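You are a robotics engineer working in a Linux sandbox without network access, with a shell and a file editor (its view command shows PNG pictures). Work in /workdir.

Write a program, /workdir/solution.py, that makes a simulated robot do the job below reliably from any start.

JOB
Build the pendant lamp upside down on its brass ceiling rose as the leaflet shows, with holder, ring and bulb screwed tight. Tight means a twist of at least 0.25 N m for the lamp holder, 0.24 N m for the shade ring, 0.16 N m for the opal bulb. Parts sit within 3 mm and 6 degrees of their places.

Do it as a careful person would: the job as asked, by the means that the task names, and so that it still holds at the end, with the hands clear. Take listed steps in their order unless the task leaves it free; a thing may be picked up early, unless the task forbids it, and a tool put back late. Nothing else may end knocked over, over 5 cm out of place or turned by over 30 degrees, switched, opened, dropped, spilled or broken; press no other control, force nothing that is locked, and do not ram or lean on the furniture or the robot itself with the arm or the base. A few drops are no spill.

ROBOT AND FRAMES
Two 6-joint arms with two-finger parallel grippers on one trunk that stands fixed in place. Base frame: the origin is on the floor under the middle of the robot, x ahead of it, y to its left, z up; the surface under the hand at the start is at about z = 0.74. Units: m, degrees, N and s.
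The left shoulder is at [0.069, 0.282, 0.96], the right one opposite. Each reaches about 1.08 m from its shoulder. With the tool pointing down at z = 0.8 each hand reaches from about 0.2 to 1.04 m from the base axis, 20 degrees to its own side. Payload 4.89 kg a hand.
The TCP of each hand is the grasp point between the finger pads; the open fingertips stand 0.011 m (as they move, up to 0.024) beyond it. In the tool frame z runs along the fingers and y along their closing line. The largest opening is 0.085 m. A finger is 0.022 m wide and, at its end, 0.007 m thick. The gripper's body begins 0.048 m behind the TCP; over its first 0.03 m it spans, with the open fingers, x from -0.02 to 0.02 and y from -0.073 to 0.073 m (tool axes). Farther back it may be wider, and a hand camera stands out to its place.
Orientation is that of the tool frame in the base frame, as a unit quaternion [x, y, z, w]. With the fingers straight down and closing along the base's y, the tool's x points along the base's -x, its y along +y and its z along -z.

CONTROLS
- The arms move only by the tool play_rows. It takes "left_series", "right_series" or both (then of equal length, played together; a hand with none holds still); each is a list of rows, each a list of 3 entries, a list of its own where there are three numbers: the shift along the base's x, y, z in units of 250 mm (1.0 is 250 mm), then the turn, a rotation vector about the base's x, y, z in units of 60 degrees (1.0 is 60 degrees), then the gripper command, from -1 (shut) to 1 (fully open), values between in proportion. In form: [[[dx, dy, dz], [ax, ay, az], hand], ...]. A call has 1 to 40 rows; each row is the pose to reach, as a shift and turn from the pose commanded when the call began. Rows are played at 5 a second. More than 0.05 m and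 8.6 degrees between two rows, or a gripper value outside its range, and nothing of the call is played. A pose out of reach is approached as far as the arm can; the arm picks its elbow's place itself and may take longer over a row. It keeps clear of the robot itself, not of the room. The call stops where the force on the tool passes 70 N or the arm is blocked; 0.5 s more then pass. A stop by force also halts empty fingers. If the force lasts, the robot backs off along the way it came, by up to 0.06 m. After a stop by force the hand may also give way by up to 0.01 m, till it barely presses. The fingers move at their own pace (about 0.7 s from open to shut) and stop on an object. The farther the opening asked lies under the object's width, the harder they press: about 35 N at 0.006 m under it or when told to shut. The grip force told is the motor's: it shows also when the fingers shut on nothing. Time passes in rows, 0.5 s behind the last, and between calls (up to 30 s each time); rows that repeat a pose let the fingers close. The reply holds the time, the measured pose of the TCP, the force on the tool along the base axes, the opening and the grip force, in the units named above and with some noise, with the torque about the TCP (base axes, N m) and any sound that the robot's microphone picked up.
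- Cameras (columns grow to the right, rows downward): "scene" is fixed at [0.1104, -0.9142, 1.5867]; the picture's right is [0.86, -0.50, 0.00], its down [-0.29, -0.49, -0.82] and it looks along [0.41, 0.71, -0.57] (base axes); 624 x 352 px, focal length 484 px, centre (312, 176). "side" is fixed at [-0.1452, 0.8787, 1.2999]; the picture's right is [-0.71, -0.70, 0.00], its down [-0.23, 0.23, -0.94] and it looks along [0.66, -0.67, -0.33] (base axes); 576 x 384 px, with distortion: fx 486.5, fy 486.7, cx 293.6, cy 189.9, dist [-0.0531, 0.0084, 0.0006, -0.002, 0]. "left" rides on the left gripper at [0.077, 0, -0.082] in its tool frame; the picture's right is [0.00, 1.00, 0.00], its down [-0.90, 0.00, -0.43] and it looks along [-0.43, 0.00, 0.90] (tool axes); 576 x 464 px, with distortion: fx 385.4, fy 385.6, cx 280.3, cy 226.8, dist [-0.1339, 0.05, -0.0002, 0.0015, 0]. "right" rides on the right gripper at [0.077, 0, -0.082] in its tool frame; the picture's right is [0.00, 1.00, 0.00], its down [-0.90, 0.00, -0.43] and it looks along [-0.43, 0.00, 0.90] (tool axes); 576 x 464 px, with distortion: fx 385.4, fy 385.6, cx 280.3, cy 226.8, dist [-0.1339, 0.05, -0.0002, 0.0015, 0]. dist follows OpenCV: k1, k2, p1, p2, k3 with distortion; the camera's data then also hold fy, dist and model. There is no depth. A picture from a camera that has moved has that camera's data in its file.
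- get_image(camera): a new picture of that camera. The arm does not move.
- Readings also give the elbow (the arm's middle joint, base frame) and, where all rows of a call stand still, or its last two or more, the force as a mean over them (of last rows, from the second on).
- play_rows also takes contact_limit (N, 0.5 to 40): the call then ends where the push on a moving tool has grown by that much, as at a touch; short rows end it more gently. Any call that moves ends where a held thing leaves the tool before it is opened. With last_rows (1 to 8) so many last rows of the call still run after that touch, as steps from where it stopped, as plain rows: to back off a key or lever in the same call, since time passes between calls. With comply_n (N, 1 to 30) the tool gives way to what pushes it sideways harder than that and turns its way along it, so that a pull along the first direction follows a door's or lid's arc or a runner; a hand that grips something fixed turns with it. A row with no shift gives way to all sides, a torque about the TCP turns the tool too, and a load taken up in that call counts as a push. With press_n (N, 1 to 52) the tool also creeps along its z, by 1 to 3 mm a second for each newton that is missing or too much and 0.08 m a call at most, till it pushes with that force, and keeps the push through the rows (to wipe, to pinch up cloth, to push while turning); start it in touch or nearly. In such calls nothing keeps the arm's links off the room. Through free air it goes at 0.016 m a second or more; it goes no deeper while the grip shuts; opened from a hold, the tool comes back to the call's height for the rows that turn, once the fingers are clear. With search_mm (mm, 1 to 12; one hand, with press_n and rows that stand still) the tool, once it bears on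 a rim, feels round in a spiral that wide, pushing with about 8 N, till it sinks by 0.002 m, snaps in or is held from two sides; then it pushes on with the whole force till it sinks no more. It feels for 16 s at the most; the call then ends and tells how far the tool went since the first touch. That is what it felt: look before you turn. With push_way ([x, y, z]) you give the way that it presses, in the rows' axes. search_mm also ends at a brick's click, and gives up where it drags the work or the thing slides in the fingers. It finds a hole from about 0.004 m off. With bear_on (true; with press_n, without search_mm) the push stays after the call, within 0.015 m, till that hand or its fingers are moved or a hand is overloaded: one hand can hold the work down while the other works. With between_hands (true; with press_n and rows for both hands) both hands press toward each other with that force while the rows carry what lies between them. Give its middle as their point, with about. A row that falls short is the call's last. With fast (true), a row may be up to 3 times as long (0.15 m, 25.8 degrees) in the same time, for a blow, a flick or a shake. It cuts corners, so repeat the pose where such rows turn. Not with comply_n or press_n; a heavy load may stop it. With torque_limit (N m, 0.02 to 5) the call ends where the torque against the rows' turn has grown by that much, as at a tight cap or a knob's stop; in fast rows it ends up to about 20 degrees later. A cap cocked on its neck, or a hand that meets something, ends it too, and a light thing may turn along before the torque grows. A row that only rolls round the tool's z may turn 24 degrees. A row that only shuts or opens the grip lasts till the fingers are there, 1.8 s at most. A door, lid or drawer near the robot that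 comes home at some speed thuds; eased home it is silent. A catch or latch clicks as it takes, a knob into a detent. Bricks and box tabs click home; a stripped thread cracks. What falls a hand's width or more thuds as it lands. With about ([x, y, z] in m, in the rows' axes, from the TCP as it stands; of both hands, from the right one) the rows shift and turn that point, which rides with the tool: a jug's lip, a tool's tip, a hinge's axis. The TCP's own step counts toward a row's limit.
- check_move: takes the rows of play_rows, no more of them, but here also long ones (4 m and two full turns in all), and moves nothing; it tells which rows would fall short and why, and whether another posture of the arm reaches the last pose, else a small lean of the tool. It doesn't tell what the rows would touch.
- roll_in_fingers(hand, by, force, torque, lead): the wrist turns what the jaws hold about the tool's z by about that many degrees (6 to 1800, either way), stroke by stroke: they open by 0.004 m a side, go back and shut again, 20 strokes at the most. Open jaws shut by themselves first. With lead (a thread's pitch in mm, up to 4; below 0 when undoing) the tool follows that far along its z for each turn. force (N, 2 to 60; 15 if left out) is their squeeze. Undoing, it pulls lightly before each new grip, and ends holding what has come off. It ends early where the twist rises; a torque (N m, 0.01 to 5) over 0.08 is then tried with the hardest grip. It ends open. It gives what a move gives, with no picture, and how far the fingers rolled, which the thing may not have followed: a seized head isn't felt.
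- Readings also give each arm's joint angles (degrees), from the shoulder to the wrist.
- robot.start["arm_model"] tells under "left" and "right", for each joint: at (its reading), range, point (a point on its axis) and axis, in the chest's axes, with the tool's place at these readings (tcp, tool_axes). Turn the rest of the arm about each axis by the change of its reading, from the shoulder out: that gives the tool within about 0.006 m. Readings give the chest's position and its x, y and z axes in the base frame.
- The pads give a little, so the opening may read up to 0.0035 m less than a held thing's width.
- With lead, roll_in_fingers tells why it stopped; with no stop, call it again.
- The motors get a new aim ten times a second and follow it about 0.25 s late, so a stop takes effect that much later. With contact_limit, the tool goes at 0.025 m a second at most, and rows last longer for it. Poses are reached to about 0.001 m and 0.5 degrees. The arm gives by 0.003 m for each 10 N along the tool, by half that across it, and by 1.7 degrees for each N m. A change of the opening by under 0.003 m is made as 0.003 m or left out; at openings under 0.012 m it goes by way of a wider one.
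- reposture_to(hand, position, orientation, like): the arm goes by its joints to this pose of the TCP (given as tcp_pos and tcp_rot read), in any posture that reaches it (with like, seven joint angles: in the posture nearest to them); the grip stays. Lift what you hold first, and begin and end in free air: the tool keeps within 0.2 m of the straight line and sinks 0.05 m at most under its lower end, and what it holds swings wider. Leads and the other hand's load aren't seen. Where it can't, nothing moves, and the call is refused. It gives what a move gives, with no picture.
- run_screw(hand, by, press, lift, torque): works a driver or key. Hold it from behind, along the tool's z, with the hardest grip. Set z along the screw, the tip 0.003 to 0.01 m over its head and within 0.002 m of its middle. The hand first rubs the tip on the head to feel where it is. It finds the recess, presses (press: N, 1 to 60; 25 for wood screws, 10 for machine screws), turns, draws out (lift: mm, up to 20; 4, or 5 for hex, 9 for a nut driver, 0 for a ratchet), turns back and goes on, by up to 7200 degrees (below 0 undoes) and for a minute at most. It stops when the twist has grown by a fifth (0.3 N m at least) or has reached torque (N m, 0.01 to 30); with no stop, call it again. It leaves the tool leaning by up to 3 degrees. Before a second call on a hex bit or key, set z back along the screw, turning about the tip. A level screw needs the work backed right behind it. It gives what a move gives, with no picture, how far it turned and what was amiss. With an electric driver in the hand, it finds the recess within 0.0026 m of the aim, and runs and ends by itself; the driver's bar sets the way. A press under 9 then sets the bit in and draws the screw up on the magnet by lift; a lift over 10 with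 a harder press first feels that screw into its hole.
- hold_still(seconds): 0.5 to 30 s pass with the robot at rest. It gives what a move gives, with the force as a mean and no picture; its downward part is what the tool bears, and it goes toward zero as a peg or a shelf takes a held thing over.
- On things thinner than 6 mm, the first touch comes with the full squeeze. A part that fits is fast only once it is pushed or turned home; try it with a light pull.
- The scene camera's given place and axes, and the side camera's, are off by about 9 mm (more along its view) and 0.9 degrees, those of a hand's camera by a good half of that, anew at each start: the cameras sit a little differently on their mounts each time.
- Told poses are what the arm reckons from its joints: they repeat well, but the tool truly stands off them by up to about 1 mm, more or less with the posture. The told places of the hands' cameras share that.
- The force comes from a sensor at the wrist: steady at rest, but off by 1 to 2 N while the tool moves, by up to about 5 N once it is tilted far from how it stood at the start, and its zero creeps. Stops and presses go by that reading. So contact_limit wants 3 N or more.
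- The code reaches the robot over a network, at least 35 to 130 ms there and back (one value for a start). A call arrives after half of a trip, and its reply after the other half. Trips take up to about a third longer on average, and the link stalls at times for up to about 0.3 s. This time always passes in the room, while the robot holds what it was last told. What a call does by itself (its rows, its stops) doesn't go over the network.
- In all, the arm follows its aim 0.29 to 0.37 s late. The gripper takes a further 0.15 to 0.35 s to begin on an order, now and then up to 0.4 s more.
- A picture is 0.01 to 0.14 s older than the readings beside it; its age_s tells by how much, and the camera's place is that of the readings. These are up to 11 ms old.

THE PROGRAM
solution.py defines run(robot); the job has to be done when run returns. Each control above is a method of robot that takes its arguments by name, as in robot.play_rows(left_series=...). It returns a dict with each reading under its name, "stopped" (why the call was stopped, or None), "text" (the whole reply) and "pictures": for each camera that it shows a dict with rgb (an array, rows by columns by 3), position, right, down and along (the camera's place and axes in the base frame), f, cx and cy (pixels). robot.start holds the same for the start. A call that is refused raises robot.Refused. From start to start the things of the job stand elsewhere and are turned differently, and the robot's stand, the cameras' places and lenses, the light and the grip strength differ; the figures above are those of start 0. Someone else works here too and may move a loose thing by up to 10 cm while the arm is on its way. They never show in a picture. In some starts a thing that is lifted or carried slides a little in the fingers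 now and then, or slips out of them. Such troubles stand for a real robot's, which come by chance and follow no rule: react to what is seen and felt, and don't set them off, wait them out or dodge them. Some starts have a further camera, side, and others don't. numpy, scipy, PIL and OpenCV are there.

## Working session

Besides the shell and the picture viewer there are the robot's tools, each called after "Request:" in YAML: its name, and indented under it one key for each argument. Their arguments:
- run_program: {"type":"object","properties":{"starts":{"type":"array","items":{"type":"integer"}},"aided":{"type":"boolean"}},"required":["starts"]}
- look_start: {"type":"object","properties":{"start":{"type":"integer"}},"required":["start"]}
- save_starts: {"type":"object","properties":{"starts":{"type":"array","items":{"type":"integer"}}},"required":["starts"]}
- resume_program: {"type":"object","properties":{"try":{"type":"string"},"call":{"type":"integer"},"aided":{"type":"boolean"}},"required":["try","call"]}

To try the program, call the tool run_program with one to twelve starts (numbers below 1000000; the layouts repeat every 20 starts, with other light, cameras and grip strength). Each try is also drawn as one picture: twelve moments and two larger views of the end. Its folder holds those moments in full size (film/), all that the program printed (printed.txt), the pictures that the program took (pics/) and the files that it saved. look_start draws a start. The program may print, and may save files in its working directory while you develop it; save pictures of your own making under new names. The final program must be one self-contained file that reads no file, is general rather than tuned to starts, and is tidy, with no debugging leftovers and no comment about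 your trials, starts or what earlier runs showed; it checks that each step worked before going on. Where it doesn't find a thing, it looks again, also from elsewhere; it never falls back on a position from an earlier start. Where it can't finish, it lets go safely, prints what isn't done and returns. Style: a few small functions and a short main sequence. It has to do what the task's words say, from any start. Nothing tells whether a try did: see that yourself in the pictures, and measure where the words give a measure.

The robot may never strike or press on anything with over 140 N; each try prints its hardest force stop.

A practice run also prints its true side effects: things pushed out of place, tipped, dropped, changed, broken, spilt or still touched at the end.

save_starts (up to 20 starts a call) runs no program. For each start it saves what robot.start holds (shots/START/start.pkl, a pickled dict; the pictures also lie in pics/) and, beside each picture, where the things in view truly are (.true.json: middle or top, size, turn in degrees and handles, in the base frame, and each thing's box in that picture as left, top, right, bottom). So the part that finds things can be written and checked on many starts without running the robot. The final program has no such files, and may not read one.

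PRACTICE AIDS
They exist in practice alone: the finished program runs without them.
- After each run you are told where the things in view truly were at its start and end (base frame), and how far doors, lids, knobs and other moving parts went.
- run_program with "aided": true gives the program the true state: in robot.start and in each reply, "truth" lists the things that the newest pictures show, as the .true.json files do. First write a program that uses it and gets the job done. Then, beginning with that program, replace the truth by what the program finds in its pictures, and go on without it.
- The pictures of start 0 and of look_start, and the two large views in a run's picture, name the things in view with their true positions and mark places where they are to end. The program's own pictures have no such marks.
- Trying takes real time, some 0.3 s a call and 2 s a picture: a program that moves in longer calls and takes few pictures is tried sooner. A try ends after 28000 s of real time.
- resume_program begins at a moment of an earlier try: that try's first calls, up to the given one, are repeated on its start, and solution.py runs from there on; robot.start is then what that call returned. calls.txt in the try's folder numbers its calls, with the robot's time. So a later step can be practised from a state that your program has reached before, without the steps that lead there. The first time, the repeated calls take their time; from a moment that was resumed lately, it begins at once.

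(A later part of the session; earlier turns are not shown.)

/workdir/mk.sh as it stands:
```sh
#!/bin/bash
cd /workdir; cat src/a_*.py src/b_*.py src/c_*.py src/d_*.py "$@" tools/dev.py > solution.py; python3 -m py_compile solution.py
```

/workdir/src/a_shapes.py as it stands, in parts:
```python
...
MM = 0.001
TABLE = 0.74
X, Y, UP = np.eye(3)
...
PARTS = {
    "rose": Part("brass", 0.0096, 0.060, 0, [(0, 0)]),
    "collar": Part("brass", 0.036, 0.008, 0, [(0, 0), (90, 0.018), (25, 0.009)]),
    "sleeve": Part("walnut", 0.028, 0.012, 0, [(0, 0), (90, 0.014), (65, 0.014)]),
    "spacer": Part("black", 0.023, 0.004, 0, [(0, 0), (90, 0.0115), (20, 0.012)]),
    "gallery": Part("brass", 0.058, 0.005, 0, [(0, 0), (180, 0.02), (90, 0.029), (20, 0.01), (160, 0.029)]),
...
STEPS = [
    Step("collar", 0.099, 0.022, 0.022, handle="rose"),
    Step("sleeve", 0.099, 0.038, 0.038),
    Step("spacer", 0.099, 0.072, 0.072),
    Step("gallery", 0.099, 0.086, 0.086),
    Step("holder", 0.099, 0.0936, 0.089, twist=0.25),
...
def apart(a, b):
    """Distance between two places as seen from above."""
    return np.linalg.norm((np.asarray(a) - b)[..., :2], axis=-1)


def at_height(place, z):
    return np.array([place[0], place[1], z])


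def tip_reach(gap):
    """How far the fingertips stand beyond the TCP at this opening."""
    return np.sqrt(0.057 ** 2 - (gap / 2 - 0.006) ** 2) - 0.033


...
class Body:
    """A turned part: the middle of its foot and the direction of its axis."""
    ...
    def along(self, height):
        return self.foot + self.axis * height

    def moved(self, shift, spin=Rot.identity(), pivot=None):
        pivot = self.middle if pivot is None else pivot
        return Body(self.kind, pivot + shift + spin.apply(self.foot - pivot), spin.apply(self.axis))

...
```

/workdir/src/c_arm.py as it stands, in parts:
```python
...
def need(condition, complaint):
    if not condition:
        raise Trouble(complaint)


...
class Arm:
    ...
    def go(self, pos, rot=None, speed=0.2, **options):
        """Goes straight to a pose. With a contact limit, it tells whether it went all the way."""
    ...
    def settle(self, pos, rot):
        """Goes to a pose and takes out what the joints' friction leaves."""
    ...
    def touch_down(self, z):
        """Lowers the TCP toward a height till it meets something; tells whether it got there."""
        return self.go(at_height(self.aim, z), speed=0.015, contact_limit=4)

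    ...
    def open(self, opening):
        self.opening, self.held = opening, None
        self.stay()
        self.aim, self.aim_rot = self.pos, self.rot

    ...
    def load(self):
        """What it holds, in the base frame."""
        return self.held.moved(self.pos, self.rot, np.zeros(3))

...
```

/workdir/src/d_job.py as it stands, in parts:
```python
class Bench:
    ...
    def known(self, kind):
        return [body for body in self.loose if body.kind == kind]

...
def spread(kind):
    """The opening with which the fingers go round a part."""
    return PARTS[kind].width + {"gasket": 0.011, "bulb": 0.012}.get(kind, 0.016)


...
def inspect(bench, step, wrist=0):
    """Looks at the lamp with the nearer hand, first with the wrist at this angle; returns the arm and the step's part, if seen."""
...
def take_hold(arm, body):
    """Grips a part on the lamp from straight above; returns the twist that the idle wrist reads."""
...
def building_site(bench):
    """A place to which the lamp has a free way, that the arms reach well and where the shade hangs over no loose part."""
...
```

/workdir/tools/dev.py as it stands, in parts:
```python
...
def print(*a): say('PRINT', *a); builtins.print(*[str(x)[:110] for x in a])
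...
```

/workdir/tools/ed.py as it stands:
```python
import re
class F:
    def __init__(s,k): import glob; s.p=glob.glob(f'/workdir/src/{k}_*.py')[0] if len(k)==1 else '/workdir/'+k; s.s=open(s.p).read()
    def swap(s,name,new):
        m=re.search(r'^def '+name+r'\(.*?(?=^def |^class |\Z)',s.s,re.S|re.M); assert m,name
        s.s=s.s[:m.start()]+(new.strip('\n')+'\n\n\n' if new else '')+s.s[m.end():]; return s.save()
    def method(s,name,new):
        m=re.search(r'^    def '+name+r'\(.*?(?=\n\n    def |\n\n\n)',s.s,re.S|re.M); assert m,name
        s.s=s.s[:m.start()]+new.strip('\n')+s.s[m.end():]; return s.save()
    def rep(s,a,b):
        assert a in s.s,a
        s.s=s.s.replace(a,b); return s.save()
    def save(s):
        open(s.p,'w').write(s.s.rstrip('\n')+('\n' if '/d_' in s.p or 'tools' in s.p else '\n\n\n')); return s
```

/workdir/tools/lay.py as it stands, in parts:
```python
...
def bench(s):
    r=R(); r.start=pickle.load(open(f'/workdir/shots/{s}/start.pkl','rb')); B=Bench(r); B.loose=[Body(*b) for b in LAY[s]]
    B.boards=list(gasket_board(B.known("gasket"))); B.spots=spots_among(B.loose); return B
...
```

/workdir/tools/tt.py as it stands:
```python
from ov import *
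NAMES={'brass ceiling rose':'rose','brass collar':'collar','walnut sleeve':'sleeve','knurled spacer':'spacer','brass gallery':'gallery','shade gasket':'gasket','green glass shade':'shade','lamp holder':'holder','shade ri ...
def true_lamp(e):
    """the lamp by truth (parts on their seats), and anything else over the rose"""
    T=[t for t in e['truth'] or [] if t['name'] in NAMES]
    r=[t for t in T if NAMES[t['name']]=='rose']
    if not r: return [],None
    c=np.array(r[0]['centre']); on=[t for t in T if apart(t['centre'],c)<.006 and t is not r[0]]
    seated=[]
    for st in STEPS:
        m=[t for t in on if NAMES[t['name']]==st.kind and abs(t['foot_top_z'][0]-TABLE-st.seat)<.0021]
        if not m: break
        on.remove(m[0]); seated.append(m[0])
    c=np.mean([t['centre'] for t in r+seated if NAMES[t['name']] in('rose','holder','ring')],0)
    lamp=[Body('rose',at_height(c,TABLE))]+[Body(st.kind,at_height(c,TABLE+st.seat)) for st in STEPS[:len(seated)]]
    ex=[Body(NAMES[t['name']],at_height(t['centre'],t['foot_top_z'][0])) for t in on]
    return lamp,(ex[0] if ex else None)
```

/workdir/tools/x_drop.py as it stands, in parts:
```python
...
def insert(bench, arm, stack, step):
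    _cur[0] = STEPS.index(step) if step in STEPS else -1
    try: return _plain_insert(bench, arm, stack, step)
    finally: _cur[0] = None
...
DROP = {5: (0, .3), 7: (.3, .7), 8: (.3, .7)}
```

```bash
cd /workdir && grep -n "site\|PRINT\|plan <gasket\|recognise <gasket" runs/035_start63/trace.txt | cut -c1-220 | tail -40; cat tools/t10.py | head -30; cat tools/fin.py
```

```text
88:131   site [0. 0. 0.] <rose [743.9  62.    0. ] s0.81> {'collar': 193, 'sleeve': 210, 'spacer': 215, 'ring': 150, 'gallery': 179, 'gasket': 369, 'shade': 314, 'holder': 332, 'block': 235, 'bulb': 235}
378:494   plan <gasket [886.5 303.3  15. ] s0.93> left cost 8.7 [-15.   0.   0.] [  0.72 -14.56]
383:504   recognise <gasket [887.1 303.7  15. ] s0.92> 0.95
393:515 PRINT Trouble: test drop gasket.
429:564   plan <gasket [798.1  82.2   8.1] ax [0.32 0.19 0.93] s0.80> left cost 4.0 [-32.  11. -19.] [  0.77 -22.96]
434:580   recognise <gasket [797.2  83.    8.1] ax [0.31 0.21 0.93] s0.78> 0.93
440:587 PRINT Trouble: the fingers met something on their way to the gasket.
460:605   plan <gasket [797.2  83.    8.1] ax [0.31 0.21 0.93] s0.78> left cost 4.3 [-60.  -2. -22.] [  0.78 -53.01]
465:617   recognise <gasket [796.7  82.5   8.1] ax [0.3  0.22 0.93] s0.78> 0.96
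471:624 PRINT Trouble: the fingers met something on their way to the gasket.
491:645   plan <gasket [796.7  82.5   8.1] ax [0.3  0.22 0.93] s0.78> left cost 4.6 [77. 17. 14.] [ 0.78 83.08]
498:662   recognise <gasket [797.1  83.5  10.9] ax [0.34 0.18 0.92] s0.90> 0.89
504:669 PRINT Trouble: the fingers met something on their way to the gasket.
524:689   plan <gasket [797.1  83.5  10.9] ax [0.34 0.18 0.92] s0.90> left cost 5.5 [148. -12.  20.] [  0.78 156.85]
531:708   recognise <gasket [797.6  83.4  10.9] ax [0.33 0.19 0.92] s0.77> 0.92
537:715 PRINT Trouble: the fingers met something on their way to the gasket.
547:728 PRINT Not fitted: gasket, shade, gasket, ring, bulb.
# first-survey detection margins over all aided logs
import sys; sys.path.insert(0,'/workdir/tools')
from tt import *
import collections,multiprocessing as mp
cv2.setNumThreads(1)
def one(r):
    L=load(r)[:12]; out=[]; false=[]
    A=load(r); M={s:[x['mount'] for x in A if x['side']==s][-1] for s in('left','right')}
    for e in L: e['mount']=M[e['side']]
    V=[view(e) for e in L if e['mount'].any()]; T={(t['name'],round(t['centre'][0],2),round(t['centre'][1],2)):t for e in L for t in e['truth'] or [] if t['name'] in NAMES}
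    if not T: return [],[]
    S=[s for v in V for k in PARTS for s in sightings(v,resting(k)[0])]
    for t in T.values():
        k=NAMES[t['name']]; m=[s for s in S if s.kind==k and apart(s.middle,t['centre'])<.02]; b=max(m,key=lambda s:s.score,default=None)
        out.append((k,b.score if b else 0,r[4:],apart(b.middle,t['centre'])*1000 if b else 0))
    for s in S:
        near=[t for t in T.values() if apart(s.middle,t['centre'])<.025]
        if not any(NAMES[t['name']]==s.kind for t in near): false.append((s.kind,s.score,r[4:],NAMES[near[0]['name']] if near else s.middle.round(2)))
    return out,false
if __name__=='__main__':
    R={r.split('start')[1]:r.split('/')[-1] for r in sorted(glob.glob('/workdir/runs/01[89]_*')+glob.glob('/workdir/runs/0[2-9]*'))}
    res=mp.Pool(2).map(one,list(R.values()))
    for k in PARTS:
        o=sorted([x for a,_ in res for x in a if x[0]==k],key=lambda x:x[1]); f=sorted([x for _,a in res for x in a if x[0]==k],key=lambda x:-x[1])
        print(k,'low',[f'{x[1]:.2f}@{x[2][5:]}' for x in o[:3]],'med %.2f'%o[len(o)//2][1],'err %.0f'%max(x[3] for x in o),'false',[f'{x[1]:.2f}@{x[2][5:]} {x[3]}' for x in f[:2]])
# true offsets and tilts of the parts on the finished lamp
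import sys; sys.path.insert(0,'/workdir/tools')
from tt import *
import collections
R=collections.defaultdict(list)
for r in sorted(sum((glob.glob('/workdir/runs/'+a) for a in sys.argv[1:]),[])):
    if 'The lamp is built' not in open(r+'/trace.txt').read(): continue
    L=pickle.load(open(r+'/log.pkl','rb'))
    for e in L[::-1]:
        T=e['truth'] or []; N=[NAMES.get(t['name']) for t in T]
        if 'holder' in N and 'shade' in N: break
    else: continue
    h=T[N.index('holder')]['centre']
    for n,t in zip(N,T):
        if n and apart(t['centre'],h)<.02: R[n].append((apart(t['centre'],h)*1000,t['tilt'],*((np.array(t['centre'])-h)[:2]*1000)))
for k,v in R.items():
    v=np.array(v,float); print(k,len(v),'off',np.percentile(v[:,0],[50,90,100]).round(1),'tilt',v[:,1].max(),'mean',v[:,2:].mean(0).round(1))
```

```bash
cd /workdir && sed -n 448,466p runs/035_start66/trace.txt | cut -c1-220; sed -n 429,441p runs/035_start63/trace.txt | cut -c1-220;  sed -n 498,505p runs/035_start63/trace.txt | cut -c1-220; grep -n "" runs/035_start66/calls.txt | sed -n 349,360p | cut -c1-400
```

```text
562   look 51
564     play 346  l [ 673.6  419.9 1091.7] tilt 15.1 F [-0.4  0.3  0.1] T 0.02 gap 85.1 0.1 w -11.3  
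564   look 52
567     play 348  l [ 673.9   59.3 1091.6] tilt 14.9 F [-0.4  1.  -0.1] T 0.04 gap 85.1 0.0 w 17.3  
567   look 53
567 >> pick gasket
567   plan <gasket [871.7 120.6  -4.2] ax [-0.02  0.    1.  ] s0.97> left cost 2.1 [45. -0. -1.] [ 0.77 57.24]
575     play 350  l [886.7 104.3 934.3] tilt 1.1 F [-0.4  0.4 -0.1] T -0.01 gap 18.9 0.0 w 57.1  
582     play 351 conta=8 l [888.5 103.7 794.8] tilt 1.1 F [-0.9  0.7 -0.3] T 0.01 gap 18.9 0.0 w 57.0  
582   look 54
582   recognise <gasket [868.6 118.2   0.8] ax [-0.04 -0.03  1.  ] s0.85> 0.87
583     play 353  l [884.4 100.6 775. ] tilt 3.0 F [-0.2  0.8 -0.3] T -0.01 gap 18.9 0.0 w 57.9  
584     play 354  l [884.4 100.6 775.1] tilt 2.9 F [-0.4  0.6 -0.1] T 0.0 gap 18.9 0.1 w 57.9  
585     play 355  l [884.4 100.6 775. ] tilt 2.9 F [-0.1  0.7  0. ] T 0.0 gap 18.9 0.1 w 57.9  
586     play 356  l [884.4 100.6 775. ] tilt 2.9 F [-0.3  0.7 -0.1] T 0.0 gap 18.9 0.1 w 57.9  
587     play 357 conta=4 l [883.5 101.  768.9] tilt 2.9 F [-0.6  0.4 -0.3] T -0.01 gap 18.9 0.0 w 57.8  
588     play 358  l [883.5 101.  768.9] tilt 2.9 F [-0.5  0.6 -0.4] T -0.01 gap 0.0 20.5 w 57.9  
590     play 359  l [883.5 101.  768.9] tilt 2.9 F [-0.3  0.3 -0.3] T 0.0 gap 0.0 19.9 w 57.9  
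590 PRINT Trouble: the fingers didn't get hold of the gasket.
564   plan <gasket [798.1  82.2   8.1] ax [0.32 0.19 0.93] s0.80> left cost 4.0 [-32.  11. -19.] [  0.77 -22.96]
571     play 327  r [ 480.2 -479.9 1079.7] tilt 0.2 F [-0.6 -0.2  1. ] T 0.0 gap 85.1 0.0 w 26.6  
574     play 328  l [811.5 107.7 933. ] tilt 22.2 F [ 0.2  0.8 -0.2] T 0.06 gap 18.8 0.0 w -23.2  
580     play 329 conta=8 l [815.8 106.3 816.8] tilt 22.1 F [0.4 0.9 0.7] T 0.04 gap 18.8 0.1 w -23.2  
580   look 50
580   recognise <gasket [797.2  83.    8.1] ax [0.31 0.21 0.93] s0.78> 0.93
581     play 331  l [814.6 107.8 797. ] tilt 22.2 F [0.3 0.9 0.3] T 0.07 gap 18.8 0.1 w -23.4  
582     play 332  l [814.5 107.7 797. ] tilt 22.1 F [0.4 1.1 0.4] T 0.08 gap 18.8 0.0 w -23.4  
583     play 333  l [814.3 106.6 796.8] tilt 22.1 F [0.  0.9 0.5] T 0.06 gap 18.8 0.2 w -23.3  
584     play 334  l [814.7 107.9 796.7] tilt 22.1 F [-0.1  0.7  0.3] T 0.06 gap 18.8 0.1 w -23.4  
587     play 335 conta=4 l [815.  107.6 769.3] tilt 22.1 F [-0.1  1.   0.3] T 0.08 gap 18.8 0.1 w -23.4 stop 12 (left): the force on the tool changed by as much as was asked; the commanded pose now lies on the row's line
587 PRINT Trouble: the fingers met something on their way to the gasket.
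587 >> free_hands
662   recognise <gasket [797.1  83.5  10.9] ax [0.34 0.18 0.92] s0.90> 0.89
663     play 371  l [826.1  80.4 797.9] tilt 22.6 F [0.2 0.8 1.1] T 0.07 gap 18.8 0.1 w 82.5  
664     play 372  l [826.4  81.6 797.7] tilt 22.8 F [0.2 0.5 0.9] T 0.04 gap 18.8 0.0 w 82.4  
665     play 373  l [826.2  80.6 797.7] tilt 22.8 F [0.3 0.7 0.7] T 0.05 gap 18.8 0.0 w 82.5  
666     play 374  l [826.2  80.7 797.7] tilt 22.8 F [0.4 0.5 0.7] T 0.04 gap 18.8 0.0 w 82.5  
669     play 375 conta=4 l [827.1  80.6 769.6] tilt 22.8 F [0.6 0.5 0.9] T 0.04 gap 18.8 0.1 w 82.5 stop 11 (left): the force on the tool changed by as much as was asked; the commanded pose now lies on the row's line, as
669 PRINT Trouble: the fingers met something on their way to the gasket.
669 >> free_hands
349:349 566.6 s play_rows
350:350 566.7 s get_image
351:351 575.4 s play_rows
352:352 581.6 s play_rows
353:353 581.7 s get_image
354:354 582.9 s play_rows
355:355 583.8 s play_rows
356:356 584.7 s play_rows
357:357 585.5 s play_rows
358:358 586.8 s play_rows
359:359 588.3 s play_rows
360:360 589.6 s play_rows
```

```bash
cd /workdir && rm -rf old/src7 && cp -r src old/src7 && cat > tmp/e1.py <<'EOF'
import sys; sys.path.insert(0,'tools')
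from ed import F
a=F('a')
a.rep('''# comes to rest when lowered, and its seat. Then the least twist of a screwed part, how far the hand may lean,
# and the part by which the lamp can be shifted beforehand.
Step = namedtuple("Step", "kind mouth rest seat twist lean handle", defaults=(0, 40, None))''','''# comes to rest when lowered, and its seat. Then the least twist of a screwed part, and how far the hand may lean.
Step = namedtuple("Step", "kind mouth rest seat twist lean", defaults=(0, 40))''')
for h in ('rose','holder','ring'): a.rep(f', handle="{h}"','')
d=F('d')
d.rep('''        tips[2] = max(tips[2], TABLE)
''','')
d.rep("abs(lean) / (2 if thin else 5)","abs(lean) / (1 if thin else 5)")
d.rep('''    arm.settle(at_height(pos, arm.pos[2] - 0.02), rot)
    arm.touch_down(pos[2])
    need(arm.pos[2] < pos[2] + 3 * MM, f"the fingers met something on their way to the {kind}")
''','''    floor = TABLE - rot.apply(UP)[2] * tip_reach(PARTS[kind].width)
    arm.settle(at_height(pos, arm.pos[2] - 0.02), rot)
    arm.touch_down(pos[2] if pos[2] > floor + 2 * MM else floor - 0.5 * MM)
    need(arm.pos[2] < max(pos[2], floor) + 3 * MM, f"the fingers met something on their way to the {kind}")
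''')
d.rep('''    for kind in ("ring", "bulb", "gasket"):
        room =''','''    cost += 10 * sum(np.maximum(body.radius + 0.09 - apart(spots, body.middle), 0) for body in bench.loose)
    for kind in ("ring", "bulb", "gasket"):
        room =''')
d.swap('make_room','''
def make_room(bench, step):
    """Leaves the lamp where there is room to go on, or else shifts it there by its topmost fast part, just off the table."""
    if apart(building_site(bench), bench.lamp[0].foot) < MM:
        return
    arm = inspect(bench, step)[0]
    shift = building_site(bench) - bench.lamp[0].foot
    handle = [part for part in bench.lamp if part.kind in ("rose", "holder", "ring")][-1]
    covered = TABLE + step.seat + 3 * MM - handle.along(PARTS[handle.kind].tips)[2]
    arm.open(spread(handle.kind))
    take_hold(arm, handle.moved(UP * max(covered, 0)))
    z = arm.pos[2]
    arm.go(arm.aim + UP * 0.008, speed=0.02)
    arm.go(arm.aim + shift, speed=0.04)
    arm.touch_down(z - 2 * MM)
    arm.open(spread(handle.kind))
    bench.lamp = [part.moved(shift) for part in bench.lamp]
''')
d.rep('in ("rose", "shade", "bulb"):','in ("shade", "bulb"):')
EOF
python3 tmp/e1.py && diff -r old/src7 src | head -90; grep -h "site" runs/03[3-5]*/trace.txt | awk 'NR%4==1' | cut -c1-230 | head -30
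```

```text
diff -r old/src7/a_shapes.py src/a_shapes.py
60,62c60,61
< # comes to rest when lowered, and its seat. Then the least twist of a screwed part, how far the hand may lean,
< # and the part by which the lamp can be shifted beforehand.
< Step = namedtuple("Step", "kind mouth rest seat twist lean handle", defaults=(0, 40, None))
---
> # comes to rest when lowered, and its seat. Then the least twist of a screwed part, and how far the hand may lean.
> Step = namedtuple("Step", "kind mouth rest seat twist lean", defaults=(0, 40))
64c63
<     Step("collar", 0.099, 0.022, 0.022, handle="rose"),
---
>     Step("collar", 0.099, 0.022, 0.022),
70,73c69,72
<     Step("shade", 0.145, 0.118, 0.118, handle="holder"),
<     Step("gasket", 0.145, 0.146, 0.122, lean=20, handle="holder"),
<     Step("ring", 0.145, 0.137, 0.126, twist=0.24, handle="holder"),
<     Step("bulb", 0.145, 0.138, 0.127, twist=0.16, handle="ring"),
---
>     Step("shade", 0.145, 0.118, 0.118),
>     Step("gasket", 0.145, 0.146, 0.122, lean=20),
>     Step("ring", 0.145, 0.137, 0.126, twist=0.24),
>     Step("bulb", 0.145, 0.138, 0.127, twist=0.16),
diff -r old/src7/d_job.py src/d_job.py
147,148c147
<         tips[2] = max(tips[2], TABLE)
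<         yield tips - rot.apply(UP) * tip_reach(part.width), rot, abs(lean) / (2 if thin else 5) - 200 * rot.apply(Y * side)[2]
---
>         yield tips - rot.apply(UP) * tip_reach(part.width), rot, abs(lean) / (1 if thin else 5) - 200 * rot.apply(Y * side)[2]
206a206
>     floor = TABLE - rot.apply(UP)[2] * tip_reach(PARTS[kind].width)
208,209c208,209
<     arm.touch_down(pos[2])
<     need(arm.pos[2] < pos[2] + 3 * MM, f"the fingers met something on their way to the {kind}")
---
>     arm.touch_down(pos[2] if pos[2] > floor + 2 * MM else floor - 0.5 * MM)
>     need(arm.pos[2] < max(pos[2], floor) + 3 * MM, f"the fingers met something on their way to the {kind}")
479a480
>     cost += 10 * sum(np.maximum(body.radius + 0.09 - apart(spots, body.middle), 0) for body in bench.loose)
492,493c493,494
<     """Leaves the lamp where there is room to go on, or else shifts it there, just off the table."""
<     if step.handle is None or apart(building_site(bench), bench.lamp[0].foot) < MM:
---
>     """Leaves the lamp where there is room to go on, or else shifts it there by its topmost fast part, just off the table."""
>     if apart(building_site(bench), bench.lamp[0].foot) < MM:
497,498c498,501
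<     handle = next(part for part in bench.lamp if part.kind == step.handle)
<     take_hold(arm, handle.moved(UP * 0.01) if step.handle == "holder" else handle)
---
>     handle = [part for part in bench.lamp if part.kind in ("rose", "holder", "ring")][-1]
>     covered = TABLE + step.seat + 3 * MM - handle.along(PARTS[handle.kind].tips)[2]
>     arm.open(spread(handle.kind))
>     take_hold(arm, handle.moved(UP * max(covered, 0)))
503c506
<     arm.open(spread(step.handle))
---
>     arm.open(spread(handle.kind))
517c520
<         elif arm.held.kind in ("rose", "shade", "bulb"):
---
>         elif arm.held.kind in ("shade", "bulb"):
64   site [ 0.707  -0.0618  0.74  ] <rose [707.  -61.8   0. ] s0.83> [<shade [ 734.4 -273.5    0. ] s0.96>, <sleeve [784.1 294.5   0. ] s0.98>, <gasket [760.1 101.1  15. ] s1.00>, <bulb [ 534.6 -255.8   12.8] ax [0.01 0.98 0.22] s
85   site [0.7747 0.0754 0.74  ] <rose [800.8  96.8   0. ] s0.88> [<shade [ 809.3 -167.8    0. ] s0.97>, <block [ 665.  -209.6    0. ] s0.99>, <ring [924.1 158.9   0. ] s0.94>, <collar [914.5  -1.    0. ] s0.91>, <bulb [624.   57.
823   site [0. 0. 0.] <rose [674.4 -84.9   0. ] s0.00> {'gasket': 373, 'ring': 216, 'block': 175, 'bulb': 174}
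1090   site [-1. 46.  0.] <rose [645.4  39.1   0. ] s0.00> {'gasket': 121, 'bulb': 299, 'ring': 220, 'block': 299}
1492   site [0. 0. 0.] <rose [636.5 144.4   0. ] s0.00> {'bulb': 405, 'block': 405}
631   site [0. 0. 0.] <rose [770.5  77.8   0. ] s0.00> {'gasket': 296, 'ring': 173, 'bulb': 307, 'shade': 247, 'block': 306}
955   site [-67. -36.   0.] <rose [769.9  77.3   0. ] s0.00> {'ring': 85, 'bulb': 306, 'block': 305}
651   site [0. 0. 0.] <rose [625.  152.5   0. ] s0.00> {'gasket': 286, 'shade': 214, 'bulb': 364, 'ring': 420, 'block': 364}
826   site [0. 0. 0.] <rose [658.3  59.5   0. ] s0.00> {'bulb': 269, 'ring': 330, 'block': 269}
```

```bash
cd /workdir && cat tools/lay.py; cat tools/tt.py; ls shots | tr '\n' ' '; git status 2>/dev/null | head -3; grep -c "covered" src/d_job.py
```

```text
from ov import *
LAY=pickle.load(open('/workdir/tmp/layouts.pkl','rb'))
class R: Refused=KeyError
def bench(s):
    r=R(); r.start=pickle.load(open(f'/workdir/shots/{s}/start.pkl','rb')); B=Bench(r); B.loose=[Body(*b) for b in LAY[s]]
    B.boards=list(gasket_board(B.known("gasket"))); B.spots=spots_among(B.loose); return B
if __name__=='__main__':
  import time
  for s in range(20):
    B=bench(s); b=B.known('bulb')[0]; t=time.time(); cost,arm,pos,rot=plan_grasp(B,b,B.known('block')[0].along(.06)); t=time.time()-t
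    e=(rot*DOWN.inv()).as_euler('ZYX',degrees=True); h=np.degrees(np.arctan2(b.axis[1],b.axis[0])); rose=B.known('rose')[0]
    print(s,arm.side,'head %.0f skew %.0f lean %.0f'%(h,(e[0]-h+180)%360-180,e[1]),'crowd %.1f strain %.1f'%(arm.crowding(obstacles([o for o in B.things() if o is not b]),pos,rot,spread('bulb')),arm.strain(pos,rot)),np.round(arm.posture(pos,rot),2),'%.1fs'%t,'rose move %.0f'%(apart(building_site(B,rose),rose.foot)*1000))
from ov import *
NAMES={'brass ceiling rose':'rose','brass collar':'collar','walnut sleeve':'sleeve','knurled spacer':'spacer','brass gallery':'gallery','shade gasket':'gasket','green glass shade':'shade','lamp holder':'holder','shade ring':'ring','opal bulb':'bulb','bulb holder':'block'}
def true_lamp(e):
    """the lamp by truth (parts on their seats), and anything else over the rose"""
    T=[t for t in e['truth'] or [] if t['name'] in NAMES]
    r=[t for t in T if NAMES[t['name']]=='rose']
    if not r: return [],None
    c=np.array(r[0]['centre']); on=[t for t in T if apart(t['centre'],c)<.006 and t is not r[0]]
    seated=[]
    for st in STEPS:
        m=[t for t in on if NAMES[t['name']]==st.kind and abs(t['foot_top_z'][0]-TABLE-st.seat)<.0021]
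        if not m: break
        on.remove(m[0]); seated.append(m[0])
    c=np.mean([t['centre'] for t in r+seated if NAMES[t['name']] in('rose','holder','ring')],0)
    lamp=[Body('rose',at_height(c,TABLE))]+[Body(st.kind,at_height(c,TABLE+st.seat)) for st in STEPS[:len(seated)]]
    ex=[Body(NAMES[t['name']],at_height(t['centre'],t['foot_top_z'][0])) for t in on]
    return lamp,(ex[0] if ex else None)
0 1 10 11 12 13 14 15 16 17 18 19 2 3 4 5 6 7 8 9 2
```

```bash
cd /workdir && ./mk.sh && cat > tmp/l2.py <<'EOF'
import sys; sys.path.insert(0,'/workdir/tools')
from lay import *
for s in range(20):
    B=bench(s); rose=B.known('rose')[0]; B.loose.remove(rose); B.lamp=[rose]
    bl=B.known('bulb')[0]; B.loose.remove(bl); B.loose.append(Body('bulb',B.known('block')[0].along(.004)))
    near=sorted((round((apart(b.middle,rose.foot)-b.radius)*1000),b.kind) for b in B.loose)[:3]
    print(s,'move %.0f'%(apart(building_site(B),rose.foot)*1000),near)
EOF
python3 tmp/l2.py
```

```text
0 move 0 [(133, 'shade'), (142, 'gasket'), (150, 'gallery')]
1 move 0 [(103, 'gallery'), (105, 'collar'), (160, 'gasket')]
2 move 27 [(95, 'block'), (111, 'bulb'), (156, 'shade')]
3 move 0 [(124, 'ring'), (151, 'gallery'), (175, 'collar')]
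4 move 38 [(112, 'ring'), (133, 'collar'), (149, 'gasket')]
5 move 40 [(80, 'block'), (96, 'bulb'), (137, 'collar')]
6 move 69 [(68, 'spacer'), (102, 'gallery'), (150, 'holder')]
7 move 0 [(121, 'gasket'), (168, 'sleeve'), (172, 'gallery')]
8 move 0 [(118, 'holder'), (118, 'shade'), (213, 'gallery')]
9 move 38 [(88, 'collar'), (113, 'gallery'), (116, 'sleeve')]
10 move 0 [(102, 'shade'), (122, 'sleeve'), (125, 'spacer')]
11 move 0 [(105, 'gallery'), (140, 'ring'), (175, 'gasket')]
12 move 39 [(142, 'gallery'), (175, 'gasket'), (193, 'sleeve')]
13 move 0 [(99, 'collar'), (120, 'ring'), (163, 'spacer')]
14 move 0 [(97, 'gasket'), (113, 'holder'), (161, 'ring')]
15 move 0 [(112, 'ring'), (146, 'shade'), (147, 'collar')]
16 move 0 [(88, 'collar'), (94, 'spacer'), (133, 'ring')]
17 move 0 [(140, 'spacer'), (147, 'gasket'), (152, 'sleeve')]
18 move 35 [(111, 'gallery'), (123, 'holder'), (144, 'gasket')]
19 move 0 [(132, 'shade'), (157, 'gasket'), (184, 'ring')]
```

```bash
cd /workdir && python3 - <<'EOF'
import pickle
for s in (3,9): print(s,pickle.load(open(f'shots/{s}/start.pkl','rb'))['left_tcp_pos'])
EOF
head -3 runs/035_start63/trace.txt; ls runs/035_start63 runs/035_start63/pics | head -30; cat runs/035_start63/pics/000_left.json 2>/dev/null | head -c 400
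```

```text
3 [0.5238, 0.354, 1.0867]
9 [0.5872, 0.2974, 1.0676]
0 >> get_bearings
2     play 1  l [ 479.6  480.  1080.1] tilt 0.3 F [0.2 0.4 0. ] T 0.0 gap 85.1 0.1 w -26.7  
4     play 2  r [ 478.9 -480.  1079.7] tilt 0.3 F [0.2 0.2 0. ] T -0.01 gap 85.1 0.1 w 26.7  
runs/035_start63:
calls.txt
film
film.png
log.pkl
pics
printed.txt
solution.py
trace.txt

runs/035_start63/pics:
000_left.json
000_left.png
000_right.json
000_right.png
000_scene.json
000_scene.png
000_side.json
000_side.png
005_left.json
005_left.png
007_left.json
007_left.png
010_left.json
010_left.png
012_left.json
012_left.png
015_left.json
015_left.png
017_left.json
{"position": [0.4195, 0.3361, 1.1881], "right": [-0.0009, 1.0, -0.0007], "down": [0.9022, 0.0011, 0.4313], "along": [0.4313, -0.0002, -0.9022], "f": 385.4, "cx": 280.3, "cy": 226.8, "fy": 385.6, "dist": [-0.1339, 0.05, -0.0002, 0.0015, 0], "model": "radial", "age_s": 0.119}
```

```bash
cd /workdir && cat > tools/x_shift.py <<'EOF'


# practice only: on one layout the lamp is shifted before every step, on the others parts are dropped
_plain_room = make_room; _plain_site = building_site; _force = [None]
def building_site(bench):
    return _plain_site(bench) if _force[0] is None else bench.lamp[0].foot + _force[0]
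def make_room(bench, step):
    if bench.arms[0].robot.start['left_tcp_pos'][0] > 0.53:
        DROP.clear(); _force[0] = Y * 0.02 * (-1) ** STEPS.index(step)
    return _plain_room(bench, step)
EOF
python3 - <<'EOF'
import json,glob
for r in sorted(glob.glob('/workdir/runs/0[2-3]*start[246][39]')):
    print(r,json.load(open(r+'/pics/000_left.json'))['position'])
EOF
./mk.sh tools/x_drop.py tools/x_shift.py
```

```text
/workdir/runs/021_start43 [0.471, 0.3266, 1.1553]
/workdir/runs/021_start49 [0.5554, 0.3588, 1.1265]
/workdir/runs/022_start49 [0.5554, 0.3588, 1.1265]
/workdir/runs/023_start49 [0.5554, 0.3588, 1.1265]
/workdir/runs/025_start49 [0.5554, 0.3588, 1.1265]
/workdir/runs/033_start63 [0.4195, 0.3361, 1.1881]
/workdir/runs/034_start63 [0.4195, 0.3361, 1.1881]
/workdir/runs/035_start63 [0.4195, 0.3361, 1.1881]
```

Request:
run_program:
  starts: [63,49]
  aided: true

```text
start 63: the program ran to its end; ended at 991 s after 581 calls; force stops 0; side effects: none; picture: runs/036_start63/film.png
truly, at the start (base frame, m): brass ceiling rose middle [0.744, 0.062, 0.789], turned -100.0 degrees; brass collar middle [0.868, 0.211, 0.748], turned 37.0 degrees; walnut sleeve middle [0.754, 0.272, 0.757], turned 164.0 degrees; knurled spacer middle [0.607, 0.228, 0.747], turned 69.0 degrees; brass gallery middle [0.919, 0.026, 0.75], turned -158.0 degrees; shade gasket middle [0.911, 0.392, 0.757], turned -105.0 degrees; shade gasket middle [0.887, 0.303, 0.757], turned -105.0 degrees; green glass shade middle [0.808, -0.246, 0.764], turned 176.0 degrees; lamp holder middle [0.672, 0.387, 0.768], turned -110.0 degrees; shade ring middle [0.607, 0.002, 0.747], turned -55.0 degrees; opal bulb middle [0.679, -0.275, 0.761], turned 1.0 degrees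; bulb holder middle [0.665, -0.16, 0.752], turned -90.0 degrees
truly, at the end (base frame, m): brass ceiling rose middle [0.743, 0.061, 0.789], turned -114.0 degrees; brass collar middle [0.742, 0.061, 0.77], turned -17.0 degrees; walnut sleeve middle [0.743, 0.06, 0.795], turned 149.0 degrees; knurled spacer middle [0.743, 0.061, 0.819], turned 43.0 degrees; brass gallery middle [0.743, 0.061, 0.836], turned -163.0 degrees; shade gasket middle [0.744, 0.061, 0.864], turned -90.0 degrees; shade gasket middle [0.742, 0.06, 0.856], turned -156.0 degrees; green glass shade middle [0.742, 0.06, 0.882], turned -159.0 degrees; lamp holder middle [0.743, 0.061, 0.857], turned -166.0 degrees; shade ring middle [0.729, 0.055, 0.884], turned -66.0 degrees; opal bulb middle [0.666, -0.16, 0.781], turned 156.0 degrees
Trouble: test drop gasket.
Trouble: test drop gasket.
Trouble: the fingers didn't get hold of the gasket.
Trouble: test drop ring.
Trouble: the fingers met something on their way to the holder.
Trouble: the fingers met something on their way to the holder.
Trouble: the fingers met something on their way to the holder.
Trouble: the fingers met something on their way to the holder.
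Not fitted: ring, bulb.

start 49: the program ran to its end; ended at 922 s after 578 calls; force stops 0; side effects: none; picture: runs/036_start49/film.png
truly, at the start (base frame, m): brass ceiling rose middle [0.844, 0.04, 0.789], turned -80.0 degrees; brass collar middle [0.74, 0.065, 0.748], turned -88.0 degrees; walnut sleeve middle [0.907, 0.153, 0.757], turned 52.0 degrees; knurled spacer middle [0.894, 0.332, 0.747], turned 36.0 degrees; brass gallery middle [0.71, -0.01, 0.75], turned -29.0 degrees; shade gasket middle [0.714, 0.323, 0.757], turned -89.0 degrees; shade gasket middle [0.716, 0.231, 0.757], turned -89.0 degrees; green glass shade middle [0.831, -0.164, 0.764], turned -91.0 degrees; lamp holder middle [0.642, 0.419, 0.768], turned 179.0 degrees; shade ring middle [0.601, -0.003, 0.747], turned 83.0 degrees; opal bulb middle [0.702, -0.182, 0.76], turned 32.0 degrees; gasket holder middle [0.715, 0.277, 0.747], turned -89.0 degrees; bulb holder middle [0.615, -0.21, 0.752], turned -90.0 degrees
truly, at the end (base frame, m): brass ceiling rose middle [0.847, 0.039, 0.789], turned -90.0 degrees; brass collar middle [0.847, 0.04, 0.77], turned -87.0 degrees; walnut sleeve middle [0.847, 0.039, 0.795], turned 15.0 degrees; knurled spacer middle [0.847, 0.039, 0.819], turned 3.0 degrees; brass gallery middle [0.85, -0.065, 0.75], turned -36.0 degrees; shade gasket middle [0.714, 0.323, 0.757], turned -89.0 degrees; shade gasket middle [0.716, 0.231, 0.757], turned -89.0 degrees; green glass shade middle [0.831, -0.165, 0.764], turned -91.0 degrees; lamp holder middle [0.847, 0.039, 0.854], turned -119.0 degrees; shade ring middle [0.601, -0.003, 0.747], turned 83.0 degrees; opal bulb middle [0.615, -0.21, 0.781], turned 175.0 degrees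; bulb holder middle [0.615, -0.21, 0.752], turned -90.0 degrees
Trouble: the fingers didn't get hold of the sleeve.
Trouble: the fingers met something on their way to the rose.
Trouble: the holder isn't on its thread.
Trouble: the right arm falls short.
Trouble: the right arm falls short.
Trouble: the right arm falls short.
Not fitted: holder, gasket, shade, gasket, ring, bulb.
```

```bash
cd /workdir && n=$(grep -n "fit_part gallery" runs/036_start49/trace.txt | head -1 | cut -d: -f1); sed -n "$n,\$p" runs/036_start49/trace.txt | cut -c1-170 | head -130
```

```text
400 >> fit_part gallery
400   site [  0. -20.   0.] <rose [845.8  39.1   0. ] s0.00> {'gasket': 314, 'ring': 247, 'holder': 432, 'gallery': 143, 'bulb': 338, 'shade': 205, 'block': 339}
401     play 252  l [845.4  39.5 876. ] tilt 0.5 F [-0.2  0.   0.3] T -0.04 gap 60.5 0.1 w 0.0  
402     play 253  l [845.4  39.5 876.1] tilt 0.5 F [-0.4  0.1  0.1] T -0.05 gap 74.5 0.1 w 0.0  
402   look 47
402   follow True <rose [846.   39.4   0. ] s0.00>
402   measure None None
405     play 255  l [845.3  39.3 875.7] tilt 0.3 F [-0.8  0.1 -0.2] T -0.03 gap 74.5 0.2 w -50.1  
405   look 48
405   follow True <rose [846.   39.4   0. ] s0.00>
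405   measure None None
407     play 257  l [845.2  39.3 875.6] tilt 0.3 F [-0.6 -0.2 -0.1] T -0.03 gap 74.5 0.0 w -99.9  
407   look 49
407   follow True <rose [845.9  39.3   0. ] s0.00>
407   measure None None
407   site [  0. -20.   0.] <rose [845.9  39.3   0. ] s0.00> {'gasket': 313, 'ring': 247, 'holder': 432, 'gallery': 143, 'bulb': 338, 'shade': 205, 'block': 339}
410     play 259  l [845.2  39.2 875.6] tilt 0.3 F [-0.7 -0.1 -0.2] T -0.03 gap 26.0 0.1 w -99.8  
410 >> take_hold left
410     play 260  l [846.1  39.4 875.4] tilt 0.3 F [-0.6 -0.1  0. ] T -0.03 gap 26.0 0.1 w -99.8  
411     play 261  l [846.1  39.4 875.4] tilt 0.3 F [-0.7  0.2  0.1] T -0.03 gap 26.0 0.2 w -99.8  
412     play 262  l [846.   39.4 875.4] tilt 0.3 F [-0.6  0.1  0.2] T -0.03 gap 26.0 0.1 w -99.8  
414     play 263 conta=4 l [845.6  39.3 852.9] tilt 0.3 F [-0.5 -0.4  0.3] T -0.01 gap 26.0 0.1 w -99.8  
416     play 264  l [845.7  39.3 853.1] tilt 0.3 F [-0.5 -0.3  0.5] T -0.01 gap 26.0 0.1 w -99.8  
417     play 265  l [845.7  39.3 853.1] tilt 0.3 F [-0.4 -0.2  0.4] T 0.0 gap 9.5 38.2 w -99.9  
418     play 266  l [845.7  39.3 853.1] tilt 0.3 F [-0.7 -0.2  0.4] T -0.02 gap 9.5 38.1 w -99.9  
420     play 267  l [845.9  39.5 861.3] tilt 0.3 F [-0.3  0.2 -6.5] T -0.04 gap 9.5 37.8 w -99.8  
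421     play 268  l [845.4  19.3 861.1] tilt 0.3 F [-0.4 -0.1 -6. ] T -0.03 gap 9.5 37.5 w -98.6  
423     play 269 conta=4 l [845.9  19.4 853.3] tilt 0.3 F [-0.7  0.  -4.7] T -0.01 gap 9.5 38.1 w -98.6 stop 4 (left): the force on the tool changed by as much as was ask
424     play 270  l [845.9  19.3 853.4] tilt 0.3 F [-0.2 -0.1  0.3] T -0.02 gap 26.0 0.1 w -98.6  
424 >> pick gallery
424   plan <gallery [710.6  -9.6   0. ] s0.78> left cost 2.1 [-30.   0.   0.] [ 0.67 -6.38]
426     play 271  l [846.   19.4 883.7] tilt 0.3 F [-0.7 -0.5 -0.1] T -0.05 gap 26.0 0.1 w -98.6  
429     play 272  l [710.6  -9.6 883.6] tilt 0.2 F [ 0.2 -0.4  0.5] T -0.02 gap 74.8 0.1 w -6.5  
432     play 273 conta=8 l [710.7  -9.8 814.8] tilt 0.2 F [-0.8  0.3  0.4] T -0.02 gap 74.8 0.1 w -6.5  
432   look 50
432   recognise <gallery [711.1 -10.2   0. ] s0.94> 0.97
434     play 275  l [710.7  -9.8 794.5] tilt 0.2 F [-0.5 -0.1  0.7] T -0.02 gap 74.8 0.1 w -6.5  
435     play 276  l [711.1 -11.  794.7] tilt 0.2 F [-0.9 -0.1  0.2] T -0.03 gap 74.8 0.1 w -6.4  
436     play 277  l [710.9 -10.1 794.6] tilt 0.2 F [-0.7  0.   0.3] T -0.03 gap 74.8 0.1 w -6.5  
439     play 278 conta=4 l [711.   -9.9 764.3] tilt 0.2 F [-0.6  0.1  0.3] T -0.01 gap 74.8 0.0 w -6.5  
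440     play 279  l [710.9  -9.9 764.5] tilt 0.2 F [-0.3 -0.2  0.7] T 0.0 gap 58.0 37.5 w -6.5  
442     play 280  l [710.9  -9.9 764.5] tilt 0.2 F [-0.6  0.   0.9] T 0.0 gap 58.0 37.6 w -6.5  
443     play 281  l [711.1  -9.8 823.7] tilt 0.2 F [-0.6 -0.1 -0.6] T -0.04 gap 58.0 37.5 w -6.5  
443 >> insert left gallery
445     play 282  l [711.   -9.8 883.8] tilt 0.2 F [-0.5  0.  -0.8] T -0.04 gap 58.0 37.9 w -6.5  
447     play 283  l [845.7  19.8 884.3] tilt 0.2 F [-0.3 -0.4 -0.5] T -0.03 gap 58.0 37.7 w -11.8  
448     play 284 conta=8 l [845.7  19.9 878.6] tilt 0.2 F [-0.4 -0.2 -0.5] T -0.02 gap 58.0 37.8 w -11.8  
448   look 51
448   hold <gallery [846.   19.9 114.2] ax [-0.  0.  1.] s0.90> 0
448   follow True <rose [846.   19.1   0. ] s0.00>
449     play 286  l [845.8  19.  868.2] tilt 0.7 F [-0.1  0.3 -0.8] T -0.01 gap 58.0 37.9 w -11.6  
451     play 287 conta=4 l [846.1  19.  850.6] tilt 0.7 F [-0.6 -0.2  1.3] T -0.01 gap 58.0 37.2 w -11.6 stop 9 (left): the force on the tool changed by as much as was as
453     play 288  l [846.1  19.  850.6] tilt 0.7 F [-0.5  0.   0.4] T -0.01 gap 72.0 0.0 w -11.6  
454     play 289  l [845.8  18.9 875.8] tilt 0.7 F [-0.6 -0.1  0. ] T -0.04 gap 72.0 0.1 w -11.6  
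456     play 290  l [845.6  18.9 876.1] tilt 0.3 F [-0.2  0.1  0.3] T -0.03 gap 74.8 0.0 w 0.0  
456   look 52
456   follow True <rose [845.9  19.2   0. ] s0.00>
456   measure <gallery [846.1  19.3  86.1] s0.85> 0.98
456 >> fit_part holder
456   site [ 0. 20.  0.] <rose [845.9  19.2   0. ] s0.00> {'gasket': 332, 'ring': 245, 'holder': 449, 'bulb': 324, 'shade': 185, 'block': 325}
457     play 292  l [845.7  19.7 919.4] tilt 0.3 F [-0.7 -0.1  0.1] T -0.03 gap 74.8 0.1 w -0.1  
458     play 293  l [845.6  19.7 919.6] tilt 0.3 F [-0.6  0.   0.6] T -0.03 gap 59.9 0.0 w -0.1  
458   look 53
458   follow True <rose [845.9  19.1   0. ] s0.00>
458   measure None None
461     play 295  l [845.5  19.  919.2] tilt 0.5 F [-0.2 -0.1 -0.1] T -0.03 gap 59.9 0.1 w -50.3  
461   look 54
461   follow True <rose [845.8  19.1   0. ] s0.00>
461   measure None None
464     play 297  l [845.   18.8 919.6] tilt 0.5 F [-0.7 -0.1  0.3] T -0.02 gap 59.9 0.0 w -100.0  
464   look 55
464   follow True <rose [845.9  19.    0. ] s0.00>
464   measure None None
464   site [ 0. 20.  0.] <rose [845.9  19.    0. ] s0.00> {'gasket': 332, 'ring': 245, 'holder': 449, 'bulb': 324, 'shade': 185, 'block': 325}
465     play 299  l [845.1  19.8 919.8] tilt 0.5 F [-0.5  0.   0.1] T -0.02 gap 26.0 0.0 w -100.0  
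465 >> take_hold left
466     play 300  l [846.1  18.9 920. ] tilt 0.3 F [-0.4 -0.2  0.2] T -0.02 gap 26.0 0.1 w -100.0  
467     play 301  l [846.1  18.9 919.9] tilt 0.5 F [-0.5 -0.1  0. ] T -0.02 gap 26.0 0.0 w -100.0  
468     play 302  l [846.   18.9 919.9] tilt 0.5 F [-0.5 -0.2  0.2] T -0.03 gap 26.0 0.2 w -100.0  
473     play 303 conta=4 l [845.6  18.8 864.1] tilt 0.5 F [-0.7  0.3  1.3] T -0.01 gap 26.0 0.0 w -99.9 stop 22 (left): the force on the tool changed by as much as was as
473 PRINT Trouble: the fingers met something on their way to the rose.
473 >> free_hands
474     play 304  l [845.6  18.8 863.9] tilt 0.5 F [-0.7 -0.1 -0.1] T -0.02 gap 38.1 0.1 w -99.9  
475     play 305  r [ 479.5 -479.8 1079.8] tilt 0.4 F [ 0.5 -0.8  0.6] T 0.01 gap 85.1 0.1 w 27.0  
475 >> fit_part holder
475   site [ 0. 20.  0.] <rose [845.9  19.    0. ] s0.00> {'gasket': 332, 'ring': 245, 'holder': 449, 'bulb': 324, 'shade': 185, 'block': 325}
476     play 306  l [846.   18.5 919.8] tilt 0.5 F [-0.3  0.  -0.5] T -0.03 gap 38.1 0.0 w -99.9  
479     play 307  l [845.8  19.  919.9] tilt 0.1 F [-0.4 -0.4  0.3] T -0.02 gap 60.5 0.0 w -0.2  heard: thud
479   look 56
479   follow True <rose [846.   19.2   0. ] s0.00>
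479   measure None None
482     play 309  l [846.8  19.  920.3] tilt 0.2 F [-0.4  0.   0. ] T -0.03 gap 60.5 0.1 w -50.3  
482   look 57
482   follow True <rose [846.   18.9   0. ] s0.00>
482   measure None None
484     play 311  l [846.   19.  919.2] tilt 0.2 F [-0.5 -0.2  0.2] T -0.03 gap 60.5 0.0 w -100.2  
484   look 58
484   follow True <rose [846.   18.9   0. ] s0.00>
484   measure None None
484   site [ 0. 20.  0.] <rose [846.   18.9   0. ] s0.00> {'gasket': 332, 'ring': 245, 'holder': 450, 'bulb': 324, 'shade': 185, 'block': 325}
486     play 313  l [845.9  19.  919.1] tilt 0.2 F [-0.3  0.   0.3] T -0.03 gap 25.5 0.0 w -100.1  
486 >> take_hold left
487     play 314  l [845.9  19.  919.1] tilt 0.2 F [-0.4 -0.2  0.2] T -0.02 gap 25.5 0.1 w -100.1  
492     play 315 conta=4 l [846.4  18.6 856.7] tilt 0.2 F [-0.3  0.2  0.6] T -0.03 gap 25.5 0.0 w -100.1  
494     play 316  l [846.4  18.6 856.9] tilt 0.2 F [-0.3  0.   0.4] T -0.03 gap 25.5 0.1 w -100.1  
495     play 317  l [846.3  18.6 856.9] tilt 0.2 F [-0.4  0.3  0.7] T -0.06 gap 9.5 37.8 w -100.1  
496     play 318  l [846.3  18.6 856.9] tilt 0.2 F [-0.4  0.2  0.4] T -0.04 gap 9.5 37.3 w -100.1  
498     play 319  l [846.1  18.5 862.1] tilt 0.2 F [-0.2 -0.2 -5.8] T -0.03 gap 9.5 37.4 w -100.1  
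499     play 320  l [846.1  38.6 864.5] tilt 0.2 F [ 0.1  0.3 -6.2] T -0.03 gap 9.5 37.8 w -101.4  
501     play 321 conta=4 l [846.6  38.7 857. ] tilt 0.2 F [-0.8  0.2 -4.7] T -0.01 gap 9.5 38.1 w -101.4 stop 4 (left): the force on the tool changed by as much as was as
502     play 322  l [846.6  38.7 857.1] tilt 0.2 F [-0.7 -0.1  0.7] T -0.01 gap 26.0 0.1 w -101.4  
502 >> pick holder
502   plan <holder [641.8 420.    0. ] s0.91> left cost 1.8 [15.  0.  0.] [0.47 1.78]
504     play 323  l [846.3  38.7 890.8] tilt 0.2 F [-0.4  0.4 -0.1] T -0.05 gap 26.0 0.1 w -101.4  
506     play 324  l [846.5  38.6 891. ] tilt 0.2 F [-0.1  0.   0.1] T -0.03 gap 54.9 0.1 w 0.2  
508     play 325  l [641.3 420.4 890.8] tilt 0.1 F [-0.4 -0.1  0.7] T -0.01 gap 54.9 0.1 w -0.2  
509     play 326  l [641.6 420.  890.8] tilt 0.3 F [-0.4  0.   0. ] T -0.03 gap 54.9 0.0 w 1.7  
512     play 327 conta=8 l [641.8 420.3 851.1] tilt 0.3 F [0.  0.  0.7] T -0.02 gap 54.9 0.1 w 1.7  
512   look 59
512   recognise <holder [642.3 419.9   0. ] s0.90> 0.91
513     play 329  l [641.4 420.  830.9] tilt 0.3 F [-0.3 -0.1  0.3] T -0.01 gap 54.9 0.1 w 1.6  
514     play 330  l [642.8 419.3 831. ] tilt 0.3 F [-0.3 -0.2  0.3] T -0.01 gap 54.9 0.1 w 1.8  
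515     play 331  l [642.4 420.3 831.1] tilt 0.3 F [-0.5 -0.1  0. ] T -0.02 gap 54.9 0.0 w 1.6  
516     play 332  l [642.4 420.3 831.1] tilt 0.3 F [-0.3  0.1 -0.2] T -0.02 gap 54.9 0.0 w 1.6  
519     play 333 conta=4 l [642.1 420.2 793.3] tilt 0.3 F [-0.1  0.   0.5] T -0.01 gap 54.9 0.0 w 1.6  
521     play 334  l [642.1 420.2 793.3] tilt 0.3 F [-0.4  0.3  0.3] T -0.02 gap 37.5 37.8 w 1.6  
522     play 335  l [642.1 420.2 793.3] tilt 0.3 F [-0.2  0.2  0.6] T -0.02 gap 37.5 37.8 w 1.6  
524     play 336  l [641.7 420.2 853.3] tilt 0.3 F [-0.3  0.  -0.9] T -0.04 gap 37.5 37.7 w 1.6  
524 >> insert left holder
525     play 337  l [641.9 420.4 919.6] tilt 0.3 F [ 0.1  0.3 -0.8] T -0.04 gap 37.5 37.8 w 1.6  
```

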